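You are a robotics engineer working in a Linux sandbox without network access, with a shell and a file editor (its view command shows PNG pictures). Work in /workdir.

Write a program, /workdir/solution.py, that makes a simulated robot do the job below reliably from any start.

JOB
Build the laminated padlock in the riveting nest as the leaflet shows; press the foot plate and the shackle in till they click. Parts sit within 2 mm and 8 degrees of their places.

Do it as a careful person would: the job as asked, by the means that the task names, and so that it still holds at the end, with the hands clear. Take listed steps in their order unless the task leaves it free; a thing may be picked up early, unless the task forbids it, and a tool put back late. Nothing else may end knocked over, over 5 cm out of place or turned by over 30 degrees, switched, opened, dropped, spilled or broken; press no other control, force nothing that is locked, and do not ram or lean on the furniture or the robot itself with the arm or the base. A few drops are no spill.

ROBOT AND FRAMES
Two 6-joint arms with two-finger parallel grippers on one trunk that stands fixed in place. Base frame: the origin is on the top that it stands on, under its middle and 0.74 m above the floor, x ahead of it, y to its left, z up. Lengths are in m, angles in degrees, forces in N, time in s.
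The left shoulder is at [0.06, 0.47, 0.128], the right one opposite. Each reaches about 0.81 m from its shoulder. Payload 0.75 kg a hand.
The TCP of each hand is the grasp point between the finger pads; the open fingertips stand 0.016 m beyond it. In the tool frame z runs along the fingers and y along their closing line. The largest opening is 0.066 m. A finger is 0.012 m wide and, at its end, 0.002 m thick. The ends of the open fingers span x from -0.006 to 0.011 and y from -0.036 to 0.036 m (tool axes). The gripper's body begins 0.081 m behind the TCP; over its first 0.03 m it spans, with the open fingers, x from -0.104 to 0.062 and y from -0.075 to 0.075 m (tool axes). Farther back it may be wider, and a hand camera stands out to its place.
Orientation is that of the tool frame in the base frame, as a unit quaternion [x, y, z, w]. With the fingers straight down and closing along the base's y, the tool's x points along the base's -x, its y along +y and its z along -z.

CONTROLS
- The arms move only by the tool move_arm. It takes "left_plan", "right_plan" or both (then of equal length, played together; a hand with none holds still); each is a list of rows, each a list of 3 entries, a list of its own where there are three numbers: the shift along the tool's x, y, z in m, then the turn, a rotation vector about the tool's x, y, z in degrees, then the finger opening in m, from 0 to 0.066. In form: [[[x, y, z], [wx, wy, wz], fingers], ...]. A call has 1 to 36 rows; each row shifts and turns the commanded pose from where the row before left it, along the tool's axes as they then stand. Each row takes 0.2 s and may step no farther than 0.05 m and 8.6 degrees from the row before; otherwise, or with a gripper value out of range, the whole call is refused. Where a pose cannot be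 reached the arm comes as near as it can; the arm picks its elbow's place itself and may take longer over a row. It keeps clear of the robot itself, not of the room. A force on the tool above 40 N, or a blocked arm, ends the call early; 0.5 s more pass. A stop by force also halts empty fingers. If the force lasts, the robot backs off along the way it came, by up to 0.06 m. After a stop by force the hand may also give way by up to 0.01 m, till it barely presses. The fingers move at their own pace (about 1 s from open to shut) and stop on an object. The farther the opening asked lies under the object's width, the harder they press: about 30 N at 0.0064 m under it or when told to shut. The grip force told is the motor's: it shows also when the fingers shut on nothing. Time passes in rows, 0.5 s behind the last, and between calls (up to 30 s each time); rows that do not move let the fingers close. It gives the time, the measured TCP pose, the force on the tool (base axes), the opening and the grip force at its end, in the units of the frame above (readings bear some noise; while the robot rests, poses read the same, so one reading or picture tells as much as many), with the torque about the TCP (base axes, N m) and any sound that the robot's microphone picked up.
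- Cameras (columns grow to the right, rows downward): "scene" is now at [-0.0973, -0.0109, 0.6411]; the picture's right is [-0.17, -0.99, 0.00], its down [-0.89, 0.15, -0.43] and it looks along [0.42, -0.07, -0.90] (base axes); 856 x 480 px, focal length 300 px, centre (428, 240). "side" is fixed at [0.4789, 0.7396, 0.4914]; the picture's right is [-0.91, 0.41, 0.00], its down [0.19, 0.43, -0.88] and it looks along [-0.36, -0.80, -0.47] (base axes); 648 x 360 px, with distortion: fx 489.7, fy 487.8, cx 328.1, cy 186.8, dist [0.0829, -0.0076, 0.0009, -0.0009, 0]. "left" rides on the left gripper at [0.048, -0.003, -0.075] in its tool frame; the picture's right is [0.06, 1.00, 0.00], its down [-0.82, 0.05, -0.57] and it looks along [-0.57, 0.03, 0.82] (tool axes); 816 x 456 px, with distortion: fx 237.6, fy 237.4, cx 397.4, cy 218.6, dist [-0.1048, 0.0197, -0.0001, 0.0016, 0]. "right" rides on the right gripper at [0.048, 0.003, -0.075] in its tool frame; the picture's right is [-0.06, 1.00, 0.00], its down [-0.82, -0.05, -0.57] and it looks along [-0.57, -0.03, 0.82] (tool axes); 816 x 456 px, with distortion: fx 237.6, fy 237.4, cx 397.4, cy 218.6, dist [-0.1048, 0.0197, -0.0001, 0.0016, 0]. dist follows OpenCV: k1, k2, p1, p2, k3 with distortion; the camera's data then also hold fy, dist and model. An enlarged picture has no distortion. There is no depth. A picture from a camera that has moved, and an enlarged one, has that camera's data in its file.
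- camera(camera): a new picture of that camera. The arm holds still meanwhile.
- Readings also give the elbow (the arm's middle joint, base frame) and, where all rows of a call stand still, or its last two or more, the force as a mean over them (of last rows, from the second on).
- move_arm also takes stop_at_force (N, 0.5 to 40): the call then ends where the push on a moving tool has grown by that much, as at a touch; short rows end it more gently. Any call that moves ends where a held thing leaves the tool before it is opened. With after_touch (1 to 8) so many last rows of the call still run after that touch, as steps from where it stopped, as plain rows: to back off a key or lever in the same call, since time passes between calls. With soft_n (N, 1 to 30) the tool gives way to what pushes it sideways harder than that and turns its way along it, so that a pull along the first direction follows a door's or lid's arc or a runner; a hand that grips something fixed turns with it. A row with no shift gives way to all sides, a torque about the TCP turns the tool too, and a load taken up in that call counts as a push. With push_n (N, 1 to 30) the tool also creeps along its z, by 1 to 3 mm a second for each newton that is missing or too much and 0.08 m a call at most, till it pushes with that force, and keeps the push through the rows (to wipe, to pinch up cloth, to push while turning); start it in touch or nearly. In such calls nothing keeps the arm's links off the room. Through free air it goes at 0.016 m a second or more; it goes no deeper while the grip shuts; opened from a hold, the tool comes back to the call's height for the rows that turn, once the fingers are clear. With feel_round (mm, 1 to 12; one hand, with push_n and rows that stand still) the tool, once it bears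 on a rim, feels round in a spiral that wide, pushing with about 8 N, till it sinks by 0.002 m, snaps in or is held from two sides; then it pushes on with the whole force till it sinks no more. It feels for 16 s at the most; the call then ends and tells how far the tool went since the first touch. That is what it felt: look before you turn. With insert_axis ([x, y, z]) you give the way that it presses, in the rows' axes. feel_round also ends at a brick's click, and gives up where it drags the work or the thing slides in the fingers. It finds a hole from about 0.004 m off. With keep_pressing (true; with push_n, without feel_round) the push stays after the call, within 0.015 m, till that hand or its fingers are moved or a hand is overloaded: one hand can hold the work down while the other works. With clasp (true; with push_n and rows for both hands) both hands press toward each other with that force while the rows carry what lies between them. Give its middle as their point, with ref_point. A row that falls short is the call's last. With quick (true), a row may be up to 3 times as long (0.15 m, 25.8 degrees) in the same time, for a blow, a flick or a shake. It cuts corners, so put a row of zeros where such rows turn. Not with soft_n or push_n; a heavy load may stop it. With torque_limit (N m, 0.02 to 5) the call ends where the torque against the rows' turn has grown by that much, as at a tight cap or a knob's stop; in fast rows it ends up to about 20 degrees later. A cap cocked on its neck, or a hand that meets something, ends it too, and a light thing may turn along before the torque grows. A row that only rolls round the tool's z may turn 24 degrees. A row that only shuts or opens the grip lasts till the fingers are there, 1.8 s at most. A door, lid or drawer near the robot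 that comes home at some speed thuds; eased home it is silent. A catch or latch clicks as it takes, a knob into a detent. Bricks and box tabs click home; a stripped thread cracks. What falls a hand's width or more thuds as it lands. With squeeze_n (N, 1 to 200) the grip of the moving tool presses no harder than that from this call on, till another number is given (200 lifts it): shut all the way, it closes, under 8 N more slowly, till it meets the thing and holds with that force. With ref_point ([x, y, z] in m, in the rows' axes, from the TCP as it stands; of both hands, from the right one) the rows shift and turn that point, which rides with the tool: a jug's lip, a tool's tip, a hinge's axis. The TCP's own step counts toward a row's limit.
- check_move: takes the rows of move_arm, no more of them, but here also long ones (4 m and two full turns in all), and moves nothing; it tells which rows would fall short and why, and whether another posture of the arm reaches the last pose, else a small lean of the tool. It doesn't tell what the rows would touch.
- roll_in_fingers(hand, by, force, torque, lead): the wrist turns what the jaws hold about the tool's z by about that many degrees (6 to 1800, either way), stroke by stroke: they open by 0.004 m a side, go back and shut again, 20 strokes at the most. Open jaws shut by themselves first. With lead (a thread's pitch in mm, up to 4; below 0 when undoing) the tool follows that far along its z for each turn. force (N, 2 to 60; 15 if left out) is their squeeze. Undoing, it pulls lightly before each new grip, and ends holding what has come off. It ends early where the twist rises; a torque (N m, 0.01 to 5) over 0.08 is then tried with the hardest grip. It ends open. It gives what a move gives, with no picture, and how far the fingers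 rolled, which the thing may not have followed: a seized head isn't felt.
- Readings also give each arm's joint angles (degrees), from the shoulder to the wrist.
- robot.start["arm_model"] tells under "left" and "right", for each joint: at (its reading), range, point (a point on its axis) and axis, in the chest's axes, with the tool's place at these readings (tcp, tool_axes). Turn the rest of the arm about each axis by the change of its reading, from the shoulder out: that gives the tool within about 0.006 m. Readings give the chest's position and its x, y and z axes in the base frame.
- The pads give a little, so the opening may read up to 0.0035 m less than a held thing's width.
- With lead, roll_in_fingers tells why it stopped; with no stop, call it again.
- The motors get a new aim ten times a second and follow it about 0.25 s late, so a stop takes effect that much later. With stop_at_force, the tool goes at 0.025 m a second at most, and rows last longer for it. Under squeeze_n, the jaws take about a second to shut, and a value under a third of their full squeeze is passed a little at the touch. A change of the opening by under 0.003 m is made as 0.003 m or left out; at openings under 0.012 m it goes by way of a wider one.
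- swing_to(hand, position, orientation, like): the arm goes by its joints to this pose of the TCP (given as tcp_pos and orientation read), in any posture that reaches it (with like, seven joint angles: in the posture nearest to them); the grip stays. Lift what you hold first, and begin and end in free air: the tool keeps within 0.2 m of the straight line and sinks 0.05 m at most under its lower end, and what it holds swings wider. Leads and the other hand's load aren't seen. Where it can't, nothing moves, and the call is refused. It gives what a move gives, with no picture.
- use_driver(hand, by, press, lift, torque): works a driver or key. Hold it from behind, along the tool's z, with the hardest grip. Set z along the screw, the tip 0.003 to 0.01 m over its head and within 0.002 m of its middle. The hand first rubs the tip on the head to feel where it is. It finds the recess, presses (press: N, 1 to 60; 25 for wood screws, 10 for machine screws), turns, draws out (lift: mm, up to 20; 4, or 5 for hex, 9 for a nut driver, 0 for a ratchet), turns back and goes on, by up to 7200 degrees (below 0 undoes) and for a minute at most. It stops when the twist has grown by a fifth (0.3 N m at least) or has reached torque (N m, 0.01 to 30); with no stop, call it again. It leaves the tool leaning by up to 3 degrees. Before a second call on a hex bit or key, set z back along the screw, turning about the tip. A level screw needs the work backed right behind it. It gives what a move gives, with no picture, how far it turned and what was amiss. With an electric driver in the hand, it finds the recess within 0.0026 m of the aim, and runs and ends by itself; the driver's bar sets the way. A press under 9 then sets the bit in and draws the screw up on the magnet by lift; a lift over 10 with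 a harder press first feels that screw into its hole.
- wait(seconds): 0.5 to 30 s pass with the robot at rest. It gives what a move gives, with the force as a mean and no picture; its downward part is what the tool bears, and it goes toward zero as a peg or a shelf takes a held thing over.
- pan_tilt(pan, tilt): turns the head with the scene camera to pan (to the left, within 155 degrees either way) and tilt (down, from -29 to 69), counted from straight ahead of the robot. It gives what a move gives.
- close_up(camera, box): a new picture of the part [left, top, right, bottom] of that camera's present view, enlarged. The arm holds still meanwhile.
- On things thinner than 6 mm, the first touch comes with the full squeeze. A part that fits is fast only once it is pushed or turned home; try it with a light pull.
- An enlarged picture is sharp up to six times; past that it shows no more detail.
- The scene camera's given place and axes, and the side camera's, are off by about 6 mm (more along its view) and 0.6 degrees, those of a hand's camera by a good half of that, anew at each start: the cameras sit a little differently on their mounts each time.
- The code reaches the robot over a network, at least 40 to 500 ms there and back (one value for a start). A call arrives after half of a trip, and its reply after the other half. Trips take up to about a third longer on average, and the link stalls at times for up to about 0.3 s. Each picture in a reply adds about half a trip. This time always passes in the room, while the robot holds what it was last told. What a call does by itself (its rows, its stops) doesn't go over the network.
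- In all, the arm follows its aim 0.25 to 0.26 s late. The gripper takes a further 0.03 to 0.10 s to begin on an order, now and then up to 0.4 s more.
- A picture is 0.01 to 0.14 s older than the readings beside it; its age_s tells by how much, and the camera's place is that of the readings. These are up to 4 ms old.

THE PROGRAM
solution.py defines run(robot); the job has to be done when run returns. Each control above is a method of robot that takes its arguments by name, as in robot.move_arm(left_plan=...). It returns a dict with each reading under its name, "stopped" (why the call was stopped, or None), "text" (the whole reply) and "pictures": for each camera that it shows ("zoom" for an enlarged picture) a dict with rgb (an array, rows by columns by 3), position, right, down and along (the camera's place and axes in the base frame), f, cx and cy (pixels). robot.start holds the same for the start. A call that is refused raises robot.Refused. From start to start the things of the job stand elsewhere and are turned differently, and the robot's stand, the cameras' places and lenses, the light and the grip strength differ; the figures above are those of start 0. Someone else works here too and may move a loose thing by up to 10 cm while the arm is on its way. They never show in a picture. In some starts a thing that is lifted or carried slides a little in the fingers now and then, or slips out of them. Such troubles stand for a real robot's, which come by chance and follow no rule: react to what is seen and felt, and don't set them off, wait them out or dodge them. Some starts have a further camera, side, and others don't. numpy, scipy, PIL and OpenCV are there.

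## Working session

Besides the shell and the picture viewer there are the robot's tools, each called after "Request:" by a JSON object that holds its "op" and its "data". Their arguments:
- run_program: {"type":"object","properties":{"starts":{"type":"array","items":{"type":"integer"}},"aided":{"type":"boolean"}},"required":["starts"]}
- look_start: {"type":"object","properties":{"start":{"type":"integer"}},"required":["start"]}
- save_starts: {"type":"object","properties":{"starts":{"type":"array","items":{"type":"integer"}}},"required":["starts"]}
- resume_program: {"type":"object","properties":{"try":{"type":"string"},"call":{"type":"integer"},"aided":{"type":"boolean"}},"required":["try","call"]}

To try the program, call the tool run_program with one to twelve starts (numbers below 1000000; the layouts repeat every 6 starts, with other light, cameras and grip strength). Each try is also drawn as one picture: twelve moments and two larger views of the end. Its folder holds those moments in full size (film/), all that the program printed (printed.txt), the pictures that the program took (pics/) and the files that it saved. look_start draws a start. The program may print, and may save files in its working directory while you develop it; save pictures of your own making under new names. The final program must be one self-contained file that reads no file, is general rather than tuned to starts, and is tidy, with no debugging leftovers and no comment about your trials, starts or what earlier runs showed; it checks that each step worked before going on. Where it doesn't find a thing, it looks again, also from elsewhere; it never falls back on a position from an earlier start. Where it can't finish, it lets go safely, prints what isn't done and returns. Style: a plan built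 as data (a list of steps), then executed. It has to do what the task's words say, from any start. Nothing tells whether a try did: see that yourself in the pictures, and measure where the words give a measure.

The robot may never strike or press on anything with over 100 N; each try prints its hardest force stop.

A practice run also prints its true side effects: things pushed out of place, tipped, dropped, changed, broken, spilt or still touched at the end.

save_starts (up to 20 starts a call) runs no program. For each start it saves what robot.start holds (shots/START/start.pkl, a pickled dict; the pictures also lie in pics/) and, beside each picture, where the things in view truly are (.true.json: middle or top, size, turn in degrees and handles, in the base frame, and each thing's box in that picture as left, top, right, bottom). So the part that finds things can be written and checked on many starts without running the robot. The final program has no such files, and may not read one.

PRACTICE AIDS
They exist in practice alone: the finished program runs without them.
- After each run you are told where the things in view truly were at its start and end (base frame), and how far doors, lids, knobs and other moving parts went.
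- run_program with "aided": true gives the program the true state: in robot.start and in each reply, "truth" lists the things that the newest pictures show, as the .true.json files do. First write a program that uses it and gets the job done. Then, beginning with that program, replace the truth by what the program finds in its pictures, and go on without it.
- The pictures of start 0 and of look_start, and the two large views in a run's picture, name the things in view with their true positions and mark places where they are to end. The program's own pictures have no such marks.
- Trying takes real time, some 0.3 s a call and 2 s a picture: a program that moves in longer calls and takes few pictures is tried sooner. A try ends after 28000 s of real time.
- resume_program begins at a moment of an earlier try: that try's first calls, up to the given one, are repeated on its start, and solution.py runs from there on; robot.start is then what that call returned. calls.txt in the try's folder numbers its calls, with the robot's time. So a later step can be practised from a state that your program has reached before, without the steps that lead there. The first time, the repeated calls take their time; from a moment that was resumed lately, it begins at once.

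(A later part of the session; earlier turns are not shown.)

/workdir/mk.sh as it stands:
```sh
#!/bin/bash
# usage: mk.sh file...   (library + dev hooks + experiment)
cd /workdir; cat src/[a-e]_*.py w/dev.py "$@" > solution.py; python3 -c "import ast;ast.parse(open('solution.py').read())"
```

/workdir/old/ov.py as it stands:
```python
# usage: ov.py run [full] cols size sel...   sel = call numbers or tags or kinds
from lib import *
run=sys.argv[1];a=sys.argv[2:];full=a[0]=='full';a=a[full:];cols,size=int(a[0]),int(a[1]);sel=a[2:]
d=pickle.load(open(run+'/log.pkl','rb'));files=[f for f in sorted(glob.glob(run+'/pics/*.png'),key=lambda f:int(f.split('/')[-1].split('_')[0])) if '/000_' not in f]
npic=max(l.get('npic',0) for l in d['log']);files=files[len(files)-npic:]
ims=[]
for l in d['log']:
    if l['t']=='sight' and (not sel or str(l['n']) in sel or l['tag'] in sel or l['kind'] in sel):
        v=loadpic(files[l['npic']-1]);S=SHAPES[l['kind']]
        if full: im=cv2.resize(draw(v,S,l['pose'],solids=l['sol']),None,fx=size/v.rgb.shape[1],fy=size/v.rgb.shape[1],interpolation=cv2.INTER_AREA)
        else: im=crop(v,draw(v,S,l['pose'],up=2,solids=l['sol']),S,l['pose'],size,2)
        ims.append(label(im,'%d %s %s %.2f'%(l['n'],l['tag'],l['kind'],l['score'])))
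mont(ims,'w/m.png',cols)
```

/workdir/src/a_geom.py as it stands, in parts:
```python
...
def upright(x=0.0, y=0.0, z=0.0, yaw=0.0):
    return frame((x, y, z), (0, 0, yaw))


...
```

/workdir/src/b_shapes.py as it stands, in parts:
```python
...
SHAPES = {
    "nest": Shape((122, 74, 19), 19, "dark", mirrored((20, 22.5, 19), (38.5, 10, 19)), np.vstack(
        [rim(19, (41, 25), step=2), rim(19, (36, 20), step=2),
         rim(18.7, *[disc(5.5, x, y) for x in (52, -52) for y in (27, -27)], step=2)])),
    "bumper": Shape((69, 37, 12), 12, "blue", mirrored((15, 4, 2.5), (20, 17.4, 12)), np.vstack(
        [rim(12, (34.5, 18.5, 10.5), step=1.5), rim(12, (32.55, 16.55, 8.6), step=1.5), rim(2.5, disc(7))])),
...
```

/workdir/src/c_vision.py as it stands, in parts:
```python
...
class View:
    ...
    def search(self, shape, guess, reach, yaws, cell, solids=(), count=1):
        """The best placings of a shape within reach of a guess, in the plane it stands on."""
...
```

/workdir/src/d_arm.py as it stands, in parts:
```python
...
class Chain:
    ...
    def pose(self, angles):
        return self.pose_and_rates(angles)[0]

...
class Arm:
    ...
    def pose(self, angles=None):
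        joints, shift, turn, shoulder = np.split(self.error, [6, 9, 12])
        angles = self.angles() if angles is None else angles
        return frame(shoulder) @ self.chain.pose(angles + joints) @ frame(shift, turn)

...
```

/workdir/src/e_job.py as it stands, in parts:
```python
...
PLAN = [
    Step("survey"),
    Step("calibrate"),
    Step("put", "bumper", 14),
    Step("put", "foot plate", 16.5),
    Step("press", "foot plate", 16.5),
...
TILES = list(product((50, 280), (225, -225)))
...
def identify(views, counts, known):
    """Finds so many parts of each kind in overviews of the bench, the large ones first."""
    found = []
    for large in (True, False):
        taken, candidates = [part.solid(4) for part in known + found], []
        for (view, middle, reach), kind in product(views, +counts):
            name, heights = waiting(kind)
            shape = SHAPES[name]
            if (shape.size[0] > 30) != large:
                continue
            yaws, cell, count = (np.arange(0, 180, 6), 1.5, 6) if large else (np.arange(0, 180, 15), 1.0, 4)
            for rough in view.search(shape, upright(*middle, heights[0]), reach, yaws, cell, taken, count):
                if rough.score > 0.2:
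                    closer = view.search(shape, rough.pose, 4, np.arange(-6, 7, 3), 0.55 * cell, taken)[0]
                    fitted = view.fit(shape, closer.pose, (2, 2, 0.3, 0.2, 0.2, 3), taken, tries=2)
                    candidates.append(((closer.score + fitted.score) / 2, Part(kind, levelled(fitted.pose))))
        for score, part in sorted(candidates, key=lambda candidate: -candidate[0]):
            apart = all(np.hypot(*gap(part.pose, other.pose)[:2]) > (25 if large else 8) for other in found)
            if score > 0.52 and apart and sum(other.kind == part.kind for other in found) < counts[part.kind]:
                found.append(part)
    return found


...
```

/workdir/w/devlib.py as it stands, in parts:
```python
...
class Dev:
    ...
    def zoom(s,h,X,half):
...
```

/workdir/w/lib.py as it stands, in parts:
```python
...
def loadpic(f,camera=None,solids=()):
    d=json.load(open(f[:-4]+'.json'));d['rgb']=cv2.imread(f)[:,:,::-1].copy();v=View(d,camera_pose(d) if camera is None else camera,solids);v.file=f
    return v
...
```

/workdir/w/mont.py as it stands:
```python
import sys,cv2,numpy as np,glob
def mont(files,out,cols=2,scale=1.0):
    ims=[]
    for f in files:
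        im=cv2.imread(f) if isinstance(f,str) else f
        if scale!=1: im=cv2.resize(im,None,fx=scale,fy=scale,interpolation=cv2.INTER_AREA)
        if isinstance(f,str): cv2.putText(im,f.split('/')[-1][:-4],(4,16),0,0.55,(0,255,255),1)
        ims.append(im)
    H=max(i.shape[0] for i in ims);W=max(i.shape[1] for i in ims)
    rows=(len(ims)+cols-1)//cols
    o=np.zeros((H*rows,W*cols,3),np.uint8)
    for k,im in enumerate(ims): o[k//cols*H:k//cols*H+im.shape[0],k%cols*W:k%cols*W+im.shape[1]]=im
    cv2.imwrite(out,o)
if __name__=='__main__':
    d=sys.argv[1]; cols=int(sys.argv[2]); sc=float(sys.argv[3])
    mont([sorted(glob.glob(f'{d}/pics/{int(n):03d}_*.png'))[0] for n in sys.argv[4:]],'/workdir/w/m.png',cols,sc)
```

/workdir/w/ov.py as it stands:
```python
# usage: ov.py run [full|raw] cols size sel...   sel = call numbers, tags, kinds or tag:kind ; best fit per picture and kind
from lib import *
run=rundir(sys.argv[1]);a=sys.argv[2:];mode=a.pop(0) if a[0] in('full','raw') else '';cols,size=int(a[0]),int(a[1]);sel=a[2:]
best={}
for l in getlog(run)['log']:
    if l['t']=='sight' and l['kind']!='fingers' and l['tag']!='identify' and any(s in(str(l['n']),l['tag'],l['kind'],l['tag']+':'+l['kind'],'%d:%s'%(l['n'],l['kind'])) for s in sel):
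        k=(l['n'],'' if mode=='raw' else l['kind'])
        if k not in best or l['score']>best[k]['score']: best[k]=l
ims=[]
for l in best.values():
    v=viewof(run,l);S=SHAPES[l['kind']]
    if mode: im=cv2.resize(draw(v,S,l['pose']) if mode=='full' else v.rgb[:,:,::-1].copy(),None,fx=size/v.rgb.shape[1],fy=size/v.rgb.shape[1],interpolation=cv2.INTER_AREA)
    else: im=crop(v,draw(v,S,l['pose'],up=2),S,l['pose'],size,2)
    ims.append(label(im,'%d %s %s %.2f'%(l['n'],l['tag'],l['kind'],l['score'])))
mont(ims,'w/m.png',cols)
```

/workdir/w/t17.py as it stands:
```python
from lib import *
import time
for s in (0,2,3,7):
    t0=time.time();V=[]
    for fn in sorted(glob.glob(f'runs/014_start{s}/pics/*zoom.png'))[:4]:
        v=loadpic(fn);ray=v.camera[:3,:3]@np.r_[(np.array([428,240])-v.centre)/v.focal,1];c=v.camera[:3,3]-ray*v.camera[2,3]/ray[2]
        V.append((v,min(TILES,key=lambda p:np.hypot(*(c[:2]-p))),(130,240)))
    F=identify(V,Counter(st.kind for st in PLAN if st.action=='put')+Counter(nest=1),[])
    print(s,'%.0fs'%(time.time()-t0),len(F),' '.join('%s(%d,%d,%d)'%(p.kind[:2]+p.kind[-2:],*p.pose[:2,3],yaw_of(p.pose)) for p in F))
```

```bash
cd /workdir && cat > w/t18.py <<'E'
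from lib import *
s=2
for fn in sorted(glob.glob(f'runs/014_start{s}/pics/*zoom.png'))[:4]:
    v=loadpic(fn);ray=v.camera[:3,:3]@np.r_[(np.array([428,240])-v.centre)/v.focal,1];c=v.camera[:3,3]-ray*v.camera[2,3]/ray[2]
    t=min(TILES,key=lambda p:np.hypot(*(c[:2]-p)))
    print(t,c,[('%.2f'%m.score,m.pose[:2,3]) for m in v.search(SHAPES['core'],upright(*t),(130,240),np.arange(0,180,15),1.,(),5)])
    for dy in(-120,120): print('   ',[('%.2f'%m.score,m.pose[:2,3]) for m in v.search(SHAPES['core'],upright(t[0],t[1]+dy),(130,120),np.arange(0,180,15),1.,(),4)])
E
python3 w/t18.py
```

```text
(50, -225) [  36.11 -254.17    0.  ] [('0.33', array([  56., -237.])), ('0.32', array([  53., -174.])), ('0.29', array([  50., -111.])), ('0.29', array([  25., -208.])), ('0.27', array([  22., -142.]))]
    [('0.30', array([  56., -237.])), ('0.28', array([  28., -276.])), ('0.26', array([  78., -269.])), ('0.23', array([  59., -269.]))]
    [('0.32', array([  53., -174.])), ('0.30', array([  50., -111.])), ('0.25', array([ 70., -83.])), ('0.23', array([  31., -198.]))]
(50, 225) [ 33.3  254.15   0.  ] [('0.34', array([158., 312.])), ('0.29', array([-14., 180.])), ('0.24', array([-40., 158.])), ('0.19', array([-12., 252.])), ('0.19', array([163., 320.]))]
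    [('0.29', array([-14., 180.])), ('0.21', array([-39., 160.])), ('0.18', array([-27., 188.])), ('0.18', array([ -7., 165.]))]
    [('0.31', array([158., 312.])), ('0.21', array([-12., 251.])), ('0.20', array([160., 320.])), ('0.18', array([-14., 243.]))]
(280, -225) [ 264.44 -249.73    0.  ] [('0.27', array([ 296., -229.])), ('0.27', array([ 285., -168.])), ('0.26', array([ 274., -105.])), ('0.24', array([ 313., -215.])), ('0.23', array([ 303., -154.]))]
    [('0.26', array([ 296., -231.])), ('0.22', array([ 274., -226.])), ('0.22', array([ 259., -241.])), ('0.21', array([ 276., -234.]))]
    [('0.31', array([ 303., -157.])), ('0.28', array([ 284., -168.])), ('0.27', array([ 314., -218.])), ('0.27', array([292., -94.]))]
(280, 225) [261.04 249.23   0.  ] [('0.36', array([247.,  98.])), ('0.24', array([232.,  51.])), ('0.23', array([240.,  53.])), ('0.22', array([224.,  50.])), ('0.21', array([263.,  57.]))]
    [('0.38', array([250.,  99.])), ('0.27', array([242.,  95.])), ('0.26', array([232.,  50.])), ('0.25', array([263.,  56.]))]
    [('0.20', array([162., 314.])), ('0.17', array([242., 304.])), ('0.15', array([236., 296.])), ('0.14', array([244., 227.]))]
```

```bash
cd /workdir && python3 - <<'E'
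s=open('src/e_job.py').read()
s=s.replace('''                    closer = view.search(shape, rough.pose, 4, np.arange(-6, 7, 3), 0.55 * cell, taken)[0]
''','''                    turns = np.arange(-6, 7, 3) if large else np.arange(-90, 90, 6)
                    closer = view.search(shape, rough.pose, 5, turns, 0.55 * cell, taken)[0]
''')
open('src/e_job.py','w').write(s)
E
python3 w/t17.py | cut -c1-12; ./mk.sh
```

```text
0 17s 17 nes
2 16s 17 nes
3 16s 17 bue
7 17s 17 nes
```

Request:
{"op": "run_program", "data": {"starts": [12,15,16]}}

```text
start 12: the program ran to its end; ended at 672 s after 585 calls; force stops 0; side effects: none; picture: runs/029_start12/film.png
truly, at the start (base frame, m): padlock bumper middle [0.198, 0.227, 0.006], turned 78.0 degrees; bore plate middle [0.025, -0.305, 0.02], turned 175.0 degrees; bore plate middle [0.034, -0.244, 0.02], turned 170.0 degrees; bore plate middle [0.043, -0.182, 0.02], turned 173.0 degrees; bore plate middle [0.052, -0.121, 0.02], turned 169.0 degrees; latch plate middle [0.26, -0.254, 0.02], turned -167.0 degrees; latch plate middle [0.25, -0.193, 0.02], turned -172.0 degrees; latch plate middle [0.24, -0.132, 0.02], turned -169.0 degrees; shackle plate middle [0.229, -0.071, 0.02], turned -173.0 degrees; shackle plate middle [0.219, -0.01, 0.02], turned -167.0 degrees; padlock core middle [0.198, 0.064, 0.011], turned 108.0 degrees; padlock cam middle [0.106, 0.221, 0.006], turned 103.0 degrees; locking dog middle [0.159, 0.305, 0.006], turned 73.0 degrees; locking dog middle [0.028, 0.297, 0.006], turned 61.0 degrees; riveted foot plate middle [0.304, 0.237, 0.022], turned 111.0 degrees; padlock shackle middle [0.025, 0.144, 0.043], turned 77.0 degrees
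truly, at the end (base frame, m): padlock bumper middle [0.105, 0.005, 0.02], turned 90.0 degrees; bore plate middle [0.105, 0.005, 0.035], turned -90.0 degrees; bore plate middle [0.105, 0.004, 0.023], turned 91.0 degrees; bore plate middle [0.105, 0.004, 0.027], turned 90.0 degrees; bore plate middle [0.105, 0.005, 0.031], turned 90.0 degrees; latch plate middle [0.105, 0.004, 0.039], turned -90.0 degrees; latch plate middle [0.105, 0.005, 0.043], turned -90.0 degrees; latch plate middle [0.106, 0.004, 0.047], turned -90.0 degrees; shackle plate middle [0.105, 0.004, 0.051], turned -90.0 degrees; shackle plate middle [0.105, 0.004, 0.055], turned -90.0 degrees; padlock core middle [0.105, 0.005, 0.031], turned 90.0 degrees; padlock cam middle [0.105, 0.005, 0.042], turned 90.0 degrees; locking dog middle [0.105, -0.006, 0.042], turned 90.0 degrees; locking dog middle [0.105, 0.015, 0.042], turned 90.0 degrees; riveted foot plate middle [0.105, 0.005, 0.038], turned 90.0 degrees; padlock shackle middle [0.105, 0.005, 0.074], turned 90.0 degrees
The padlock is built.

start 15: the program ran to its end; ended at 835 s after 708 calls; force stops 0; side effects: none; picture: runs/029_start15/film.png
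truly, at the start (base frame, m): padlock bumper middle [0.082, -0.101, 0.006], turned -102.0 degrees; bore plate middle [0.325, 0.225, 0.02], turned -2.0 degrees; bore plate middle [0.32, 0.164, 0.02], turned -7.0 degrees; bore plate middle [0.315, 0.102, 0.02], turned -4.0 degrees; bore plate middle [0.31, 0.04, 0.02], turned -8.0 degrees; latch plate middle [0.072, 0.332, 0.02], turned 0.0 degrees; latch plate middle [0.069, 0.27, 0.02], turned -5.0 degrees; latch plate middle [0.066, 0.208, 0.02], turned -2.0 degrees; shackle plate middle [0.063, 0.146, 0.02], turned -6.0 degrees; shackle plate middle [0.06, 0.084, 0.02], turned 0.0 degrees; padlock core middle [0.234, -0.131, 0.011], turned -106.0 degrees; padlock cam middle [0.272, -0.147, 0.006], turned -55.0 degrees; locking dog middle [0.114, -0.248, 0.006], turned -97.0 degrees; locking dog middle [0.155, -0.39, 0.006], turned -50.0 degrees; riveted foot plate middle [0.097, -0.315, 0.022], turned -62.0 degrees; padlock shackle middle [0.265, -0.286, 0.043], turned -112.0 degrees
truly, at the end (base frame, m): padlock bumper middle [0.195, -0.005, 0.02], turned -90.0 degrees; bore plate middle [0.195, -0.005, 0.022], turned -90.0 degrees; bore plate middle [0.195, -0.005, 0.026], turned -90.0 degrees; bore plate middle [0.195, -0.005, 0.03], turned -90.0 degrees; bore plate middle [0.195, -0.005, 0.034], turned -90.0 degrees; latch plate middle [0.195, -0.005, 0.046], turned 90.0 degrees; latch plate middle [0.195, -0.005, 0.038], turned -90.0 degrees; latch plate middle [0.195, -0.005, 0.042], turned -90.0 degrees; shackle plate middle [0.195, -0.004, 0.05], turned -90.0 degrees; shackle plate middle [0.195, -0.004, 0.054], turned -90.0 degrees; padlock core middle [0.195, -0.005, 0.031], turned -90.0 degrees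; padlock cam middle [0.195, -0.005, 0.042], turned -90.0 degrees; locking dog middle [0.195, 0.006, 0.042], turned -90.0 degrees; locking dog middle [0.195, -0.015, 0.042], turned 90.0 degrees; riveted foot plate middle [0.195, -0.005, 0.038], turned -90.0 degrees; padlock shackle middle [0.195, -0.005, 0.074], turned -90.0 degrees
put bumper: it isn't where it was
put foot plate: it can't be made out in the fingers
put core: it doesn't sit in its place
The padlock is built.

start 16: the program ran to its end; ended at 1019 s after 761 calls; force stops 0; side effects: none; picture: runs/029_start16/film.png
truly, at the start (base frame, m): padlock bumper middle [0.178, 0.21, 0.006], turned 103.0 degrees; bore plate middle [0.093, -0.311, 0.02], turned -143.0 degrees; bore plate middle [0.059, -0.26, 0.02], turned -148.0 degrees; bore plate middle [0.024, -0.208, 0.02], turned -145.0 degrees; bore plate middle [-0.01, -0.157, 0.02], turned -149.0 degrees; latch plate middle [0.192, -0.344, 0.02], turned 162.0 degrees; latch plate middle [0.215, -0.286, 0.02], turned 157.0 degrees; latch plate middle [0.238, -0.228, 0.02], turned 160.0 degrees; shackle plate middle [0.26, -0.171, 0.02], turned 156.0 degrees; shackle plate middle [0.283, -0.113, 0.02], turned 162.0 degrees; padlock core middle [0.108, 0.18, 0.011], turned 121.0 degrees; padlock cam middle [0.066, 0.113, 0.006], turned 118.0 degrees; locking dog middle [0.049, 0.288, 0.006], turned 70.0 degrees; locking dog middle [-0.013, 0.369, 0.006], turned 106.0 degrees; riveted foot plate middle [0.227, 0.299, 0.022], turned 87.0 degrees; padlock shackle middle [0.018, 0.197, 0.043], turned 76.0 degrees
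truly, at the end (base frame, m): padlock bumper middle [0.105, 0.005, 0.02], turned -90.0 degrees; bore plate middle [0.105, 0.005, 0.022], turned -90.0 degrees; bore plate middle [0.105, 0.005, 0.026], turned -90.0 degrees; bore plate middle [0.105, 0.005, 0.03], turned -90.0 degrees; bore plate middle [0.105, 0.005, 0.034], turned -90.0 degrees; latch plate middle [0.105, 0.006, 0.038], turned -90.0 degrees; latch plate middle [0.215, -0.286, 0.02], turned 157.0 degrees; latch plate middle [0.238, -0.228, 0.02], turned 160.0 degrees; shackle plate middle [0.26, -0.171, 0.02], turned 156.0 degrees; shackle plate middle [0.283, -0.113, 0.02], turned 162.0 degrees; padlock core middle [0.105, 0.005, 0.031], turned 90.0 degrees; padlock cam middle [0.105, 0.005, 0.042], turned 90.0 degrees; locking dog middle [0.105, 0.017, 0.042], turned 90.0 degrees; locking dog middle [-0.013, 0.369, 0.006], turned 106.0 degrees; riveted foot plate middle [0.105, 0.005, 0.038], turned 90.0 degrees; padlock shackle middle [0.018, 0.197, 0.043], turned 76.0 degrees
put bumper: it isn't where it was
put dog: none is in reach
put dog: none is in reach
put dog: none is in reach
put dog: none is in reach
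put dog: none is in reach
put dog: none is in reach
Not done: put dog, put latch plate, put latch plate, put shackle plate, put shackle plate, put shackle, press shackle
```

```bash
cd /workdir && cut -c1-150 runs/029_start15/trace.txt | sed -n 1,135p
```

```text
0 STEP 0 survey  0.0 t=0 cpu=0
10   survey nest(187,-1,90) buer(75,-97,78) late(65,336,0) late(62,274,175) late(59,212,-1) bote(308,105,176) bote(313,167,173) bote(303,44,172) bote(
10 STEP 1 calibrate  0.0 t=7 cpu=17
12   find_fingers fingers 0.98 [ 0.3 -0.4  1.2 -0.1 -0.  -0.3]
13   find nest 0.90 [-1.1 -0.9 -3.7  0.2  1.4 -1.2]
15   find nest 0.91 [-0.4  0.5 -0.1 -0.4  0.4 -0.2]
17   find nest 0.93 [-0.   0.2 -0.  -0.3  0.1  0.1]
19   find nest 0.91 [ 0.2 -0.3 -0.1  0.1 -0.1 -0.3]
23   find_fingers fingers 0.99 [-0.4  0.1 -0.1  0.1  0.2  0. ]
24   find nest 0.95 [-0.4  0.  -1.5  0.2 -2.4  0.5]
26   find nest 0.94 [ 0.3 -0.1 -0.2  0.  -0.4 -0.1]
28   find nest 0.96 [-0.1 -0.7  0.3  0.2  0.3 -0. ]
30   find nest 0.94 [ 0.1 -0.4  0.4 -0.   0.1 -0. ]
30   calibrate [array([ 0.6, -0.2, -0.1,  0.4, -2. ,  0.1,  0.6,  0.1, -0.3,  0.1,  0. ,  0. , -9.8,  6.3, -0.7]), array([ 0.4, -0.2, -0.2, -0.6,  1.7
30 STEP 2 put bumper 14 t=50 cpu=21
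30 TAKE left bumper [ 75.4 -97.7] r567 roll-13 lean0 w 37 True room 8
34   sight_loose bumper 0.93 [-0.4  0.1  0.8 -0.  -0.   0.1]
36   sight_loose bumper 0.16 [ 0.5 -0.   0.   0.   0.1 -0.5]
36 SETBACK it isn't where it was
45   view_nest nest 0.91 [-0.2 -0.6 -0.3  0.  -0.  -0.1]
45   inspect bumper 0.62 [ 0.3  0.3  3.3 -0.2 -0.   0.2]
56   survey nest(187,-1,90) late(65,336,0) buer(73,-10,78) late(62,274,175) late(59,212,-1) bote(308,105,176) bote(313,167,173) bote(303,44,172) bote(
56 TAKE left bumper [ 73.2 -10.1] r447 roll76 lean20 w 2 False room 7
59   sight_loose bumper 0.88 [ 0.4 -0.1  0.   0.1  0.1  0. ]
61   sight_loose bumper 0.81 [-0.5  0.1  0.7  0.3 -0.5  0.3]
64   land [-0.6  0.2 -0.4]
71   land [-0.4  0.4  0.8]
75 TAKE left bumper [200. 200.] r304 roll0 lean0 w 37 True room 37
79   sight_loose bumper 0.95 [-0.5  0.3  0.3 -0.1 -0.1  1.2]
81   sight_loose bumper 0.92 [-0.4  0.5  0.4 -0.3 -0.4 -0.1]
84   land [ 0.4 -0.1 -0.3]
91   measure_load bumper 0.87 [-0.3  0.1 -0.3 -0.1 -0.1  0. ]
91   measure_load (array([-1.4,  0.1,  0.6, -0.1, -0.1,  0. ]), 36.5)
92   view_nest nest 0.89 [-0.2  0.5  0.6 -0.   0.1 -0.1]
96   land [ 0.1 -0.3 -0.1]
97   above [ 0.5  0.3  0.3  0.1 -0.4 -0.1]
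97   above [ 0.5  0.3  0.3  0.1 -0.4 -0.1]
97   above [ 0.5  0.3  0.3  0.1 -0.4 -0.1]
103   view_nest nest 0.85 [-0.1  0.4  0.1 -0.   0.1  0. ]
103   inspect bumper 0.92 [-0.4  0.1 -0.  -0.1 -0.  -0. ]
103 STEP 3 put foot plate 16.5 t=146 cpu=41
105 TAKE right foot plate [  90.6 -311.3] r161 roll-28 lean0 w 58.4 True room 22
108   sight_loose foot plate 0.87 [ 0.4 -0.5  0.3 -0.2 -0.1 -0.2]
110   sight_loose foot plate 0.85 [-0.5  0.3  0.2 -0.  -0.1 -0.2]
115   land [-0.2 -0.2 -0.1]
122   measure_load foot plate 0.55 [ 0.1 -0.2 -0.3  0.6 -0.9  3.3]
122   measure_load foot plate 0.43 [ 0.2 -0.2  0.1 -0.9 -0.5  0.1]
122   measure_load foot plate 0.40 [ 0.3  0.4  0.2  0.4 -0.1  1. ]
122   measure_load foot plate 0.42 [ 0.3 -0.1  0.5 -0.5 -0.4  1. ]
122   measure_load foot plate 0.42 [-0.3 -0.1  0.1  0.6 -0.8  1.1]
122 SETBACK it can't be made out in the fingers
126   land [-0.1  0.  -0.1]
139   view_nest nest 0.92 [ 0.2  0.2  0.3 -0.   0.1 -0.1]
139   inspect foot plate 0.52 [-0.   0.1 -0.6  0.3 -1.8 -0.2]
150   survey nest(187,-1,90) late(65,336,0) late(62,274,175) late(59,212,-1) bote(308,105,176) bote(313,167,173) bote(303,44,172) bote(318,229,-1) shl
150 TAKE right foot plate [  90.1 -310.7] r162 roll-24 lean0 w 58.4 True room 21
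153   sight_loose foot plate 0.86 [ 0.6  0.2  0.  -0.1 -0.1 -0.2]
155   sight_loose foot plate 0.87 [-0.3  0.4  0.3 -0.  -0.2 -0.2]
158   land [ 0.4 -0.6  0.3]
165   measure_load foot plate 0.83 [-0.1  0.4 -0.2 -0.1 -0.1 -0.2]
165   measure_load (array([-0.8,  0. , -0.1,  0.1, -0.1, -0.2]), 57.0)
166   view_nest nest 0.57 [-0.8 -1.2  0.6  0.1 -0.  -0.2]
166   find_seat bumper 0.80 [-0.  -0.8  0.2  0.1  0.   0. ]
168   land [ 0.  -0.  -0.4]
169   above [ 0.6 -0.3  4.  -0.2 -0.4 -0.3]
169   above [ 0.6 -0.3  4.  -0.2 -0.4 -0.3]
170   above [-0.  -1.3  1.  -0.  -0.2  0.3]
176   view_nest nest 0.87 [ 0.  -0.5 -0.1  0.  -0.1 -0.1]
176   inspect foot plate 0.86 [ 0.1  0.5  1.5 -0.  -0.1  0.2]
176 STEP 4 press foot plate 16.5 t=244 cpu=61
179   land [-0.1  0.4  0.4]
182 HEARD snap
184 STEP 5 put bore plate 20.5 t=256 cpu=61
186 TAKE left bore plate [318.2 229.6] r352 roll41 lean0 w 32 True room 6
189   sight_loose bore plate 0.82 [-0.4 -0.5  0.9 -0.   0.   0.2]
189   sight_loose bore plate 0.31 [-1.2  1.8  0.6  0.  -0.1  0.3]
191   sight_loose bore plate 0.89 [-0.8  0.3 -0.5  0.   0.  -0. ]
196   land [ 0.6 -0.2 -0.1]
203   measure_load bore plate 0.87 [-0.3  0.1 -0.5  0.2 -0.   0.1]
203   measure_load (array([-0.6,  0.1,  0.4,  0.2, -0. ,  0.1]), 31.0)
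204   view_nest nest 0.89 [-0.3  0.1  0.6 -0.   0.  -0.1]
206   land [0.3 0.3 0.2]
207   above [ 1.   0.7 34.1  0.5 -0.3  0.2]
207   above [ 1.   0.7 34.1  0.5 -0.3  0.2]
208   above [ 0.6 -0.5  6.8 -0.2  0.1 -0.1]
214   view_nest nest 0.92 [-0.1  0.3  0.2 -0.   0.1 -0.1]
214   inspect bore plate 0.86 [-0.  -0.5  0.2  0.1  0.4  0.2]
214 STEP 6 put bore plate 24.5 t=287 cpu=63
214 TAKE left bore plate [313.1 167.6] r394 roll43 lean0 w 32 True room 7
218   sight_loose bore plate 0.82 [ 0.2  0.2  0.9 -0.  -0.  -0. ]
218   sight_loose bore plate 0.32 [ 0.3 -1.4  0.4  0.1 -0.1  0.3]
220   sight_loose bore plate 0.90 [-0.6  0.2 -0.5 -0.   0.  -0.1]
229   land [-0.2 -0.1  0.4]
236   measure_load bore plate 0.83 [-0.1  0.1 -0.4 -0.1  0.   0.1]
236   measure_load (array([ 0.2,  0.1, -0.1, -0.1,  0. ,  0.1]), 31.0)
237   view_nest nest 0.89 [-0.   0.   0.6 -0.  -0.   0. ]
239   land [-0.3  0.1  0.1]
240   above [ 0.6  0.2 29.4  0.2 -0.5 -0.1]
240   above [ 0.6  0.2 29.4  0.2 -0.5 -0.1]
241   above [ 0.1  0.2  2.6  0.1 -0.3 -0.1]
247   view_nest nest 0.92 [ 0.3  0.1 -0.2 -0.   0.  -0.1]
247   inspect bore plate 0.86 [ 0.  -0.5  0.7  0.  -0.   0.1]
247 STEP 7 put core 20.5 t=320 cpu=65
249 TAKE right core [ 227.2 -127.4] r381 roll10 lean0 w 19 True room 12
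252   sight_loose core 0.84 [ 0.   0.2  0.7 -0.1  0.1 -0.3]
254   sight_loose core 0.87 [ 0.7 -0.2  1.3 -0.   0.1  0.1]
257   land [-0.1  0.3  0.1]
264   measure_load core 0.95 [ 0.4 -0.   0.3  0.1  0.7 -0.9]
264   measure_load (array([ 0.3, -0.1,  0.5,  0.1,  0.7, -0.9]), 17.9)
265   view_nest nest 0.84 [-0.3 -1.1  0.6  0.  -0.1 -0.1]
265   find_seat bore plate 0.81 [ 0.2 -0.   0.3 -0.  -0.  -0. ]
267   land [ 0.1  0.3 -0.1]
268   above [ 0.6 -0.   3.   0.1 -0.4 -0.4]
268   above [ 0.6 -0.   3.   0.1 -0.4 -0.4]
269   above [-0.1  0.2  0.9  0.  -0.   0.3]
275   view_nest nest 0.86 [-0.3 -0.4 -0.3  0.   0.  -0. ]
275   inspect core 0.68 [-0.1 -0.3  2.1  1.1  0.   0. ]
275 SETBACK it doesn't sit in its place
284   view_nest nest 0.92 [ 0.3  0.2  0.2 -0.   0.1 -0. ]
284   inspect core 0.68 [ 0.2 -0.4  0.1  1.1  0.5  0.1]
284 STEP 8 put bore plate 28.5 t=361 cpu=67
284 TAKE left bore plate [308.1 105.8] r440 roll52 lean0 w 32 True room 6
288   sight_loose bore plate 0.82 [-0.5 -0.1  0.7 -0.  -0.  -0.4]
288   sight_loose bore plate 0.32 [ 0.7  1.3  0.2 -0.   0.1 -0.5]
290   sight_loose bore plate 0.90 [-0.1 -0.  -0.   0.   0.1  0.3]
293   land [ 0.2 -0.3  0. ]
300   measure_load bore plate 0.85 [ 0.9  0.1 -0.4  0.2 -0.3  0.1]
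300   measure_load (array([ 0.6,  0.1,  0. ,  0.2, -0.3,  0.1]), 31.0)
301   view_nest nest 0.88 [-0.2 -0.1  0.1 -0.   0.   0. ]
303   land [-0.3  0.2 -0.1]
304   above [ 1.2  0.4 25.5  0.1 -0.5  0.1]
304   above [ 1.2  0.4 25.5  0.1 -0.5  0.1]
305   above [-0.5 -0.3  7.  -0.1  0.   0.1]
307   shake ((1.0,), {})
307   above [-0.6 -0.3  8.2 -0.2  0.3  0.1]
```

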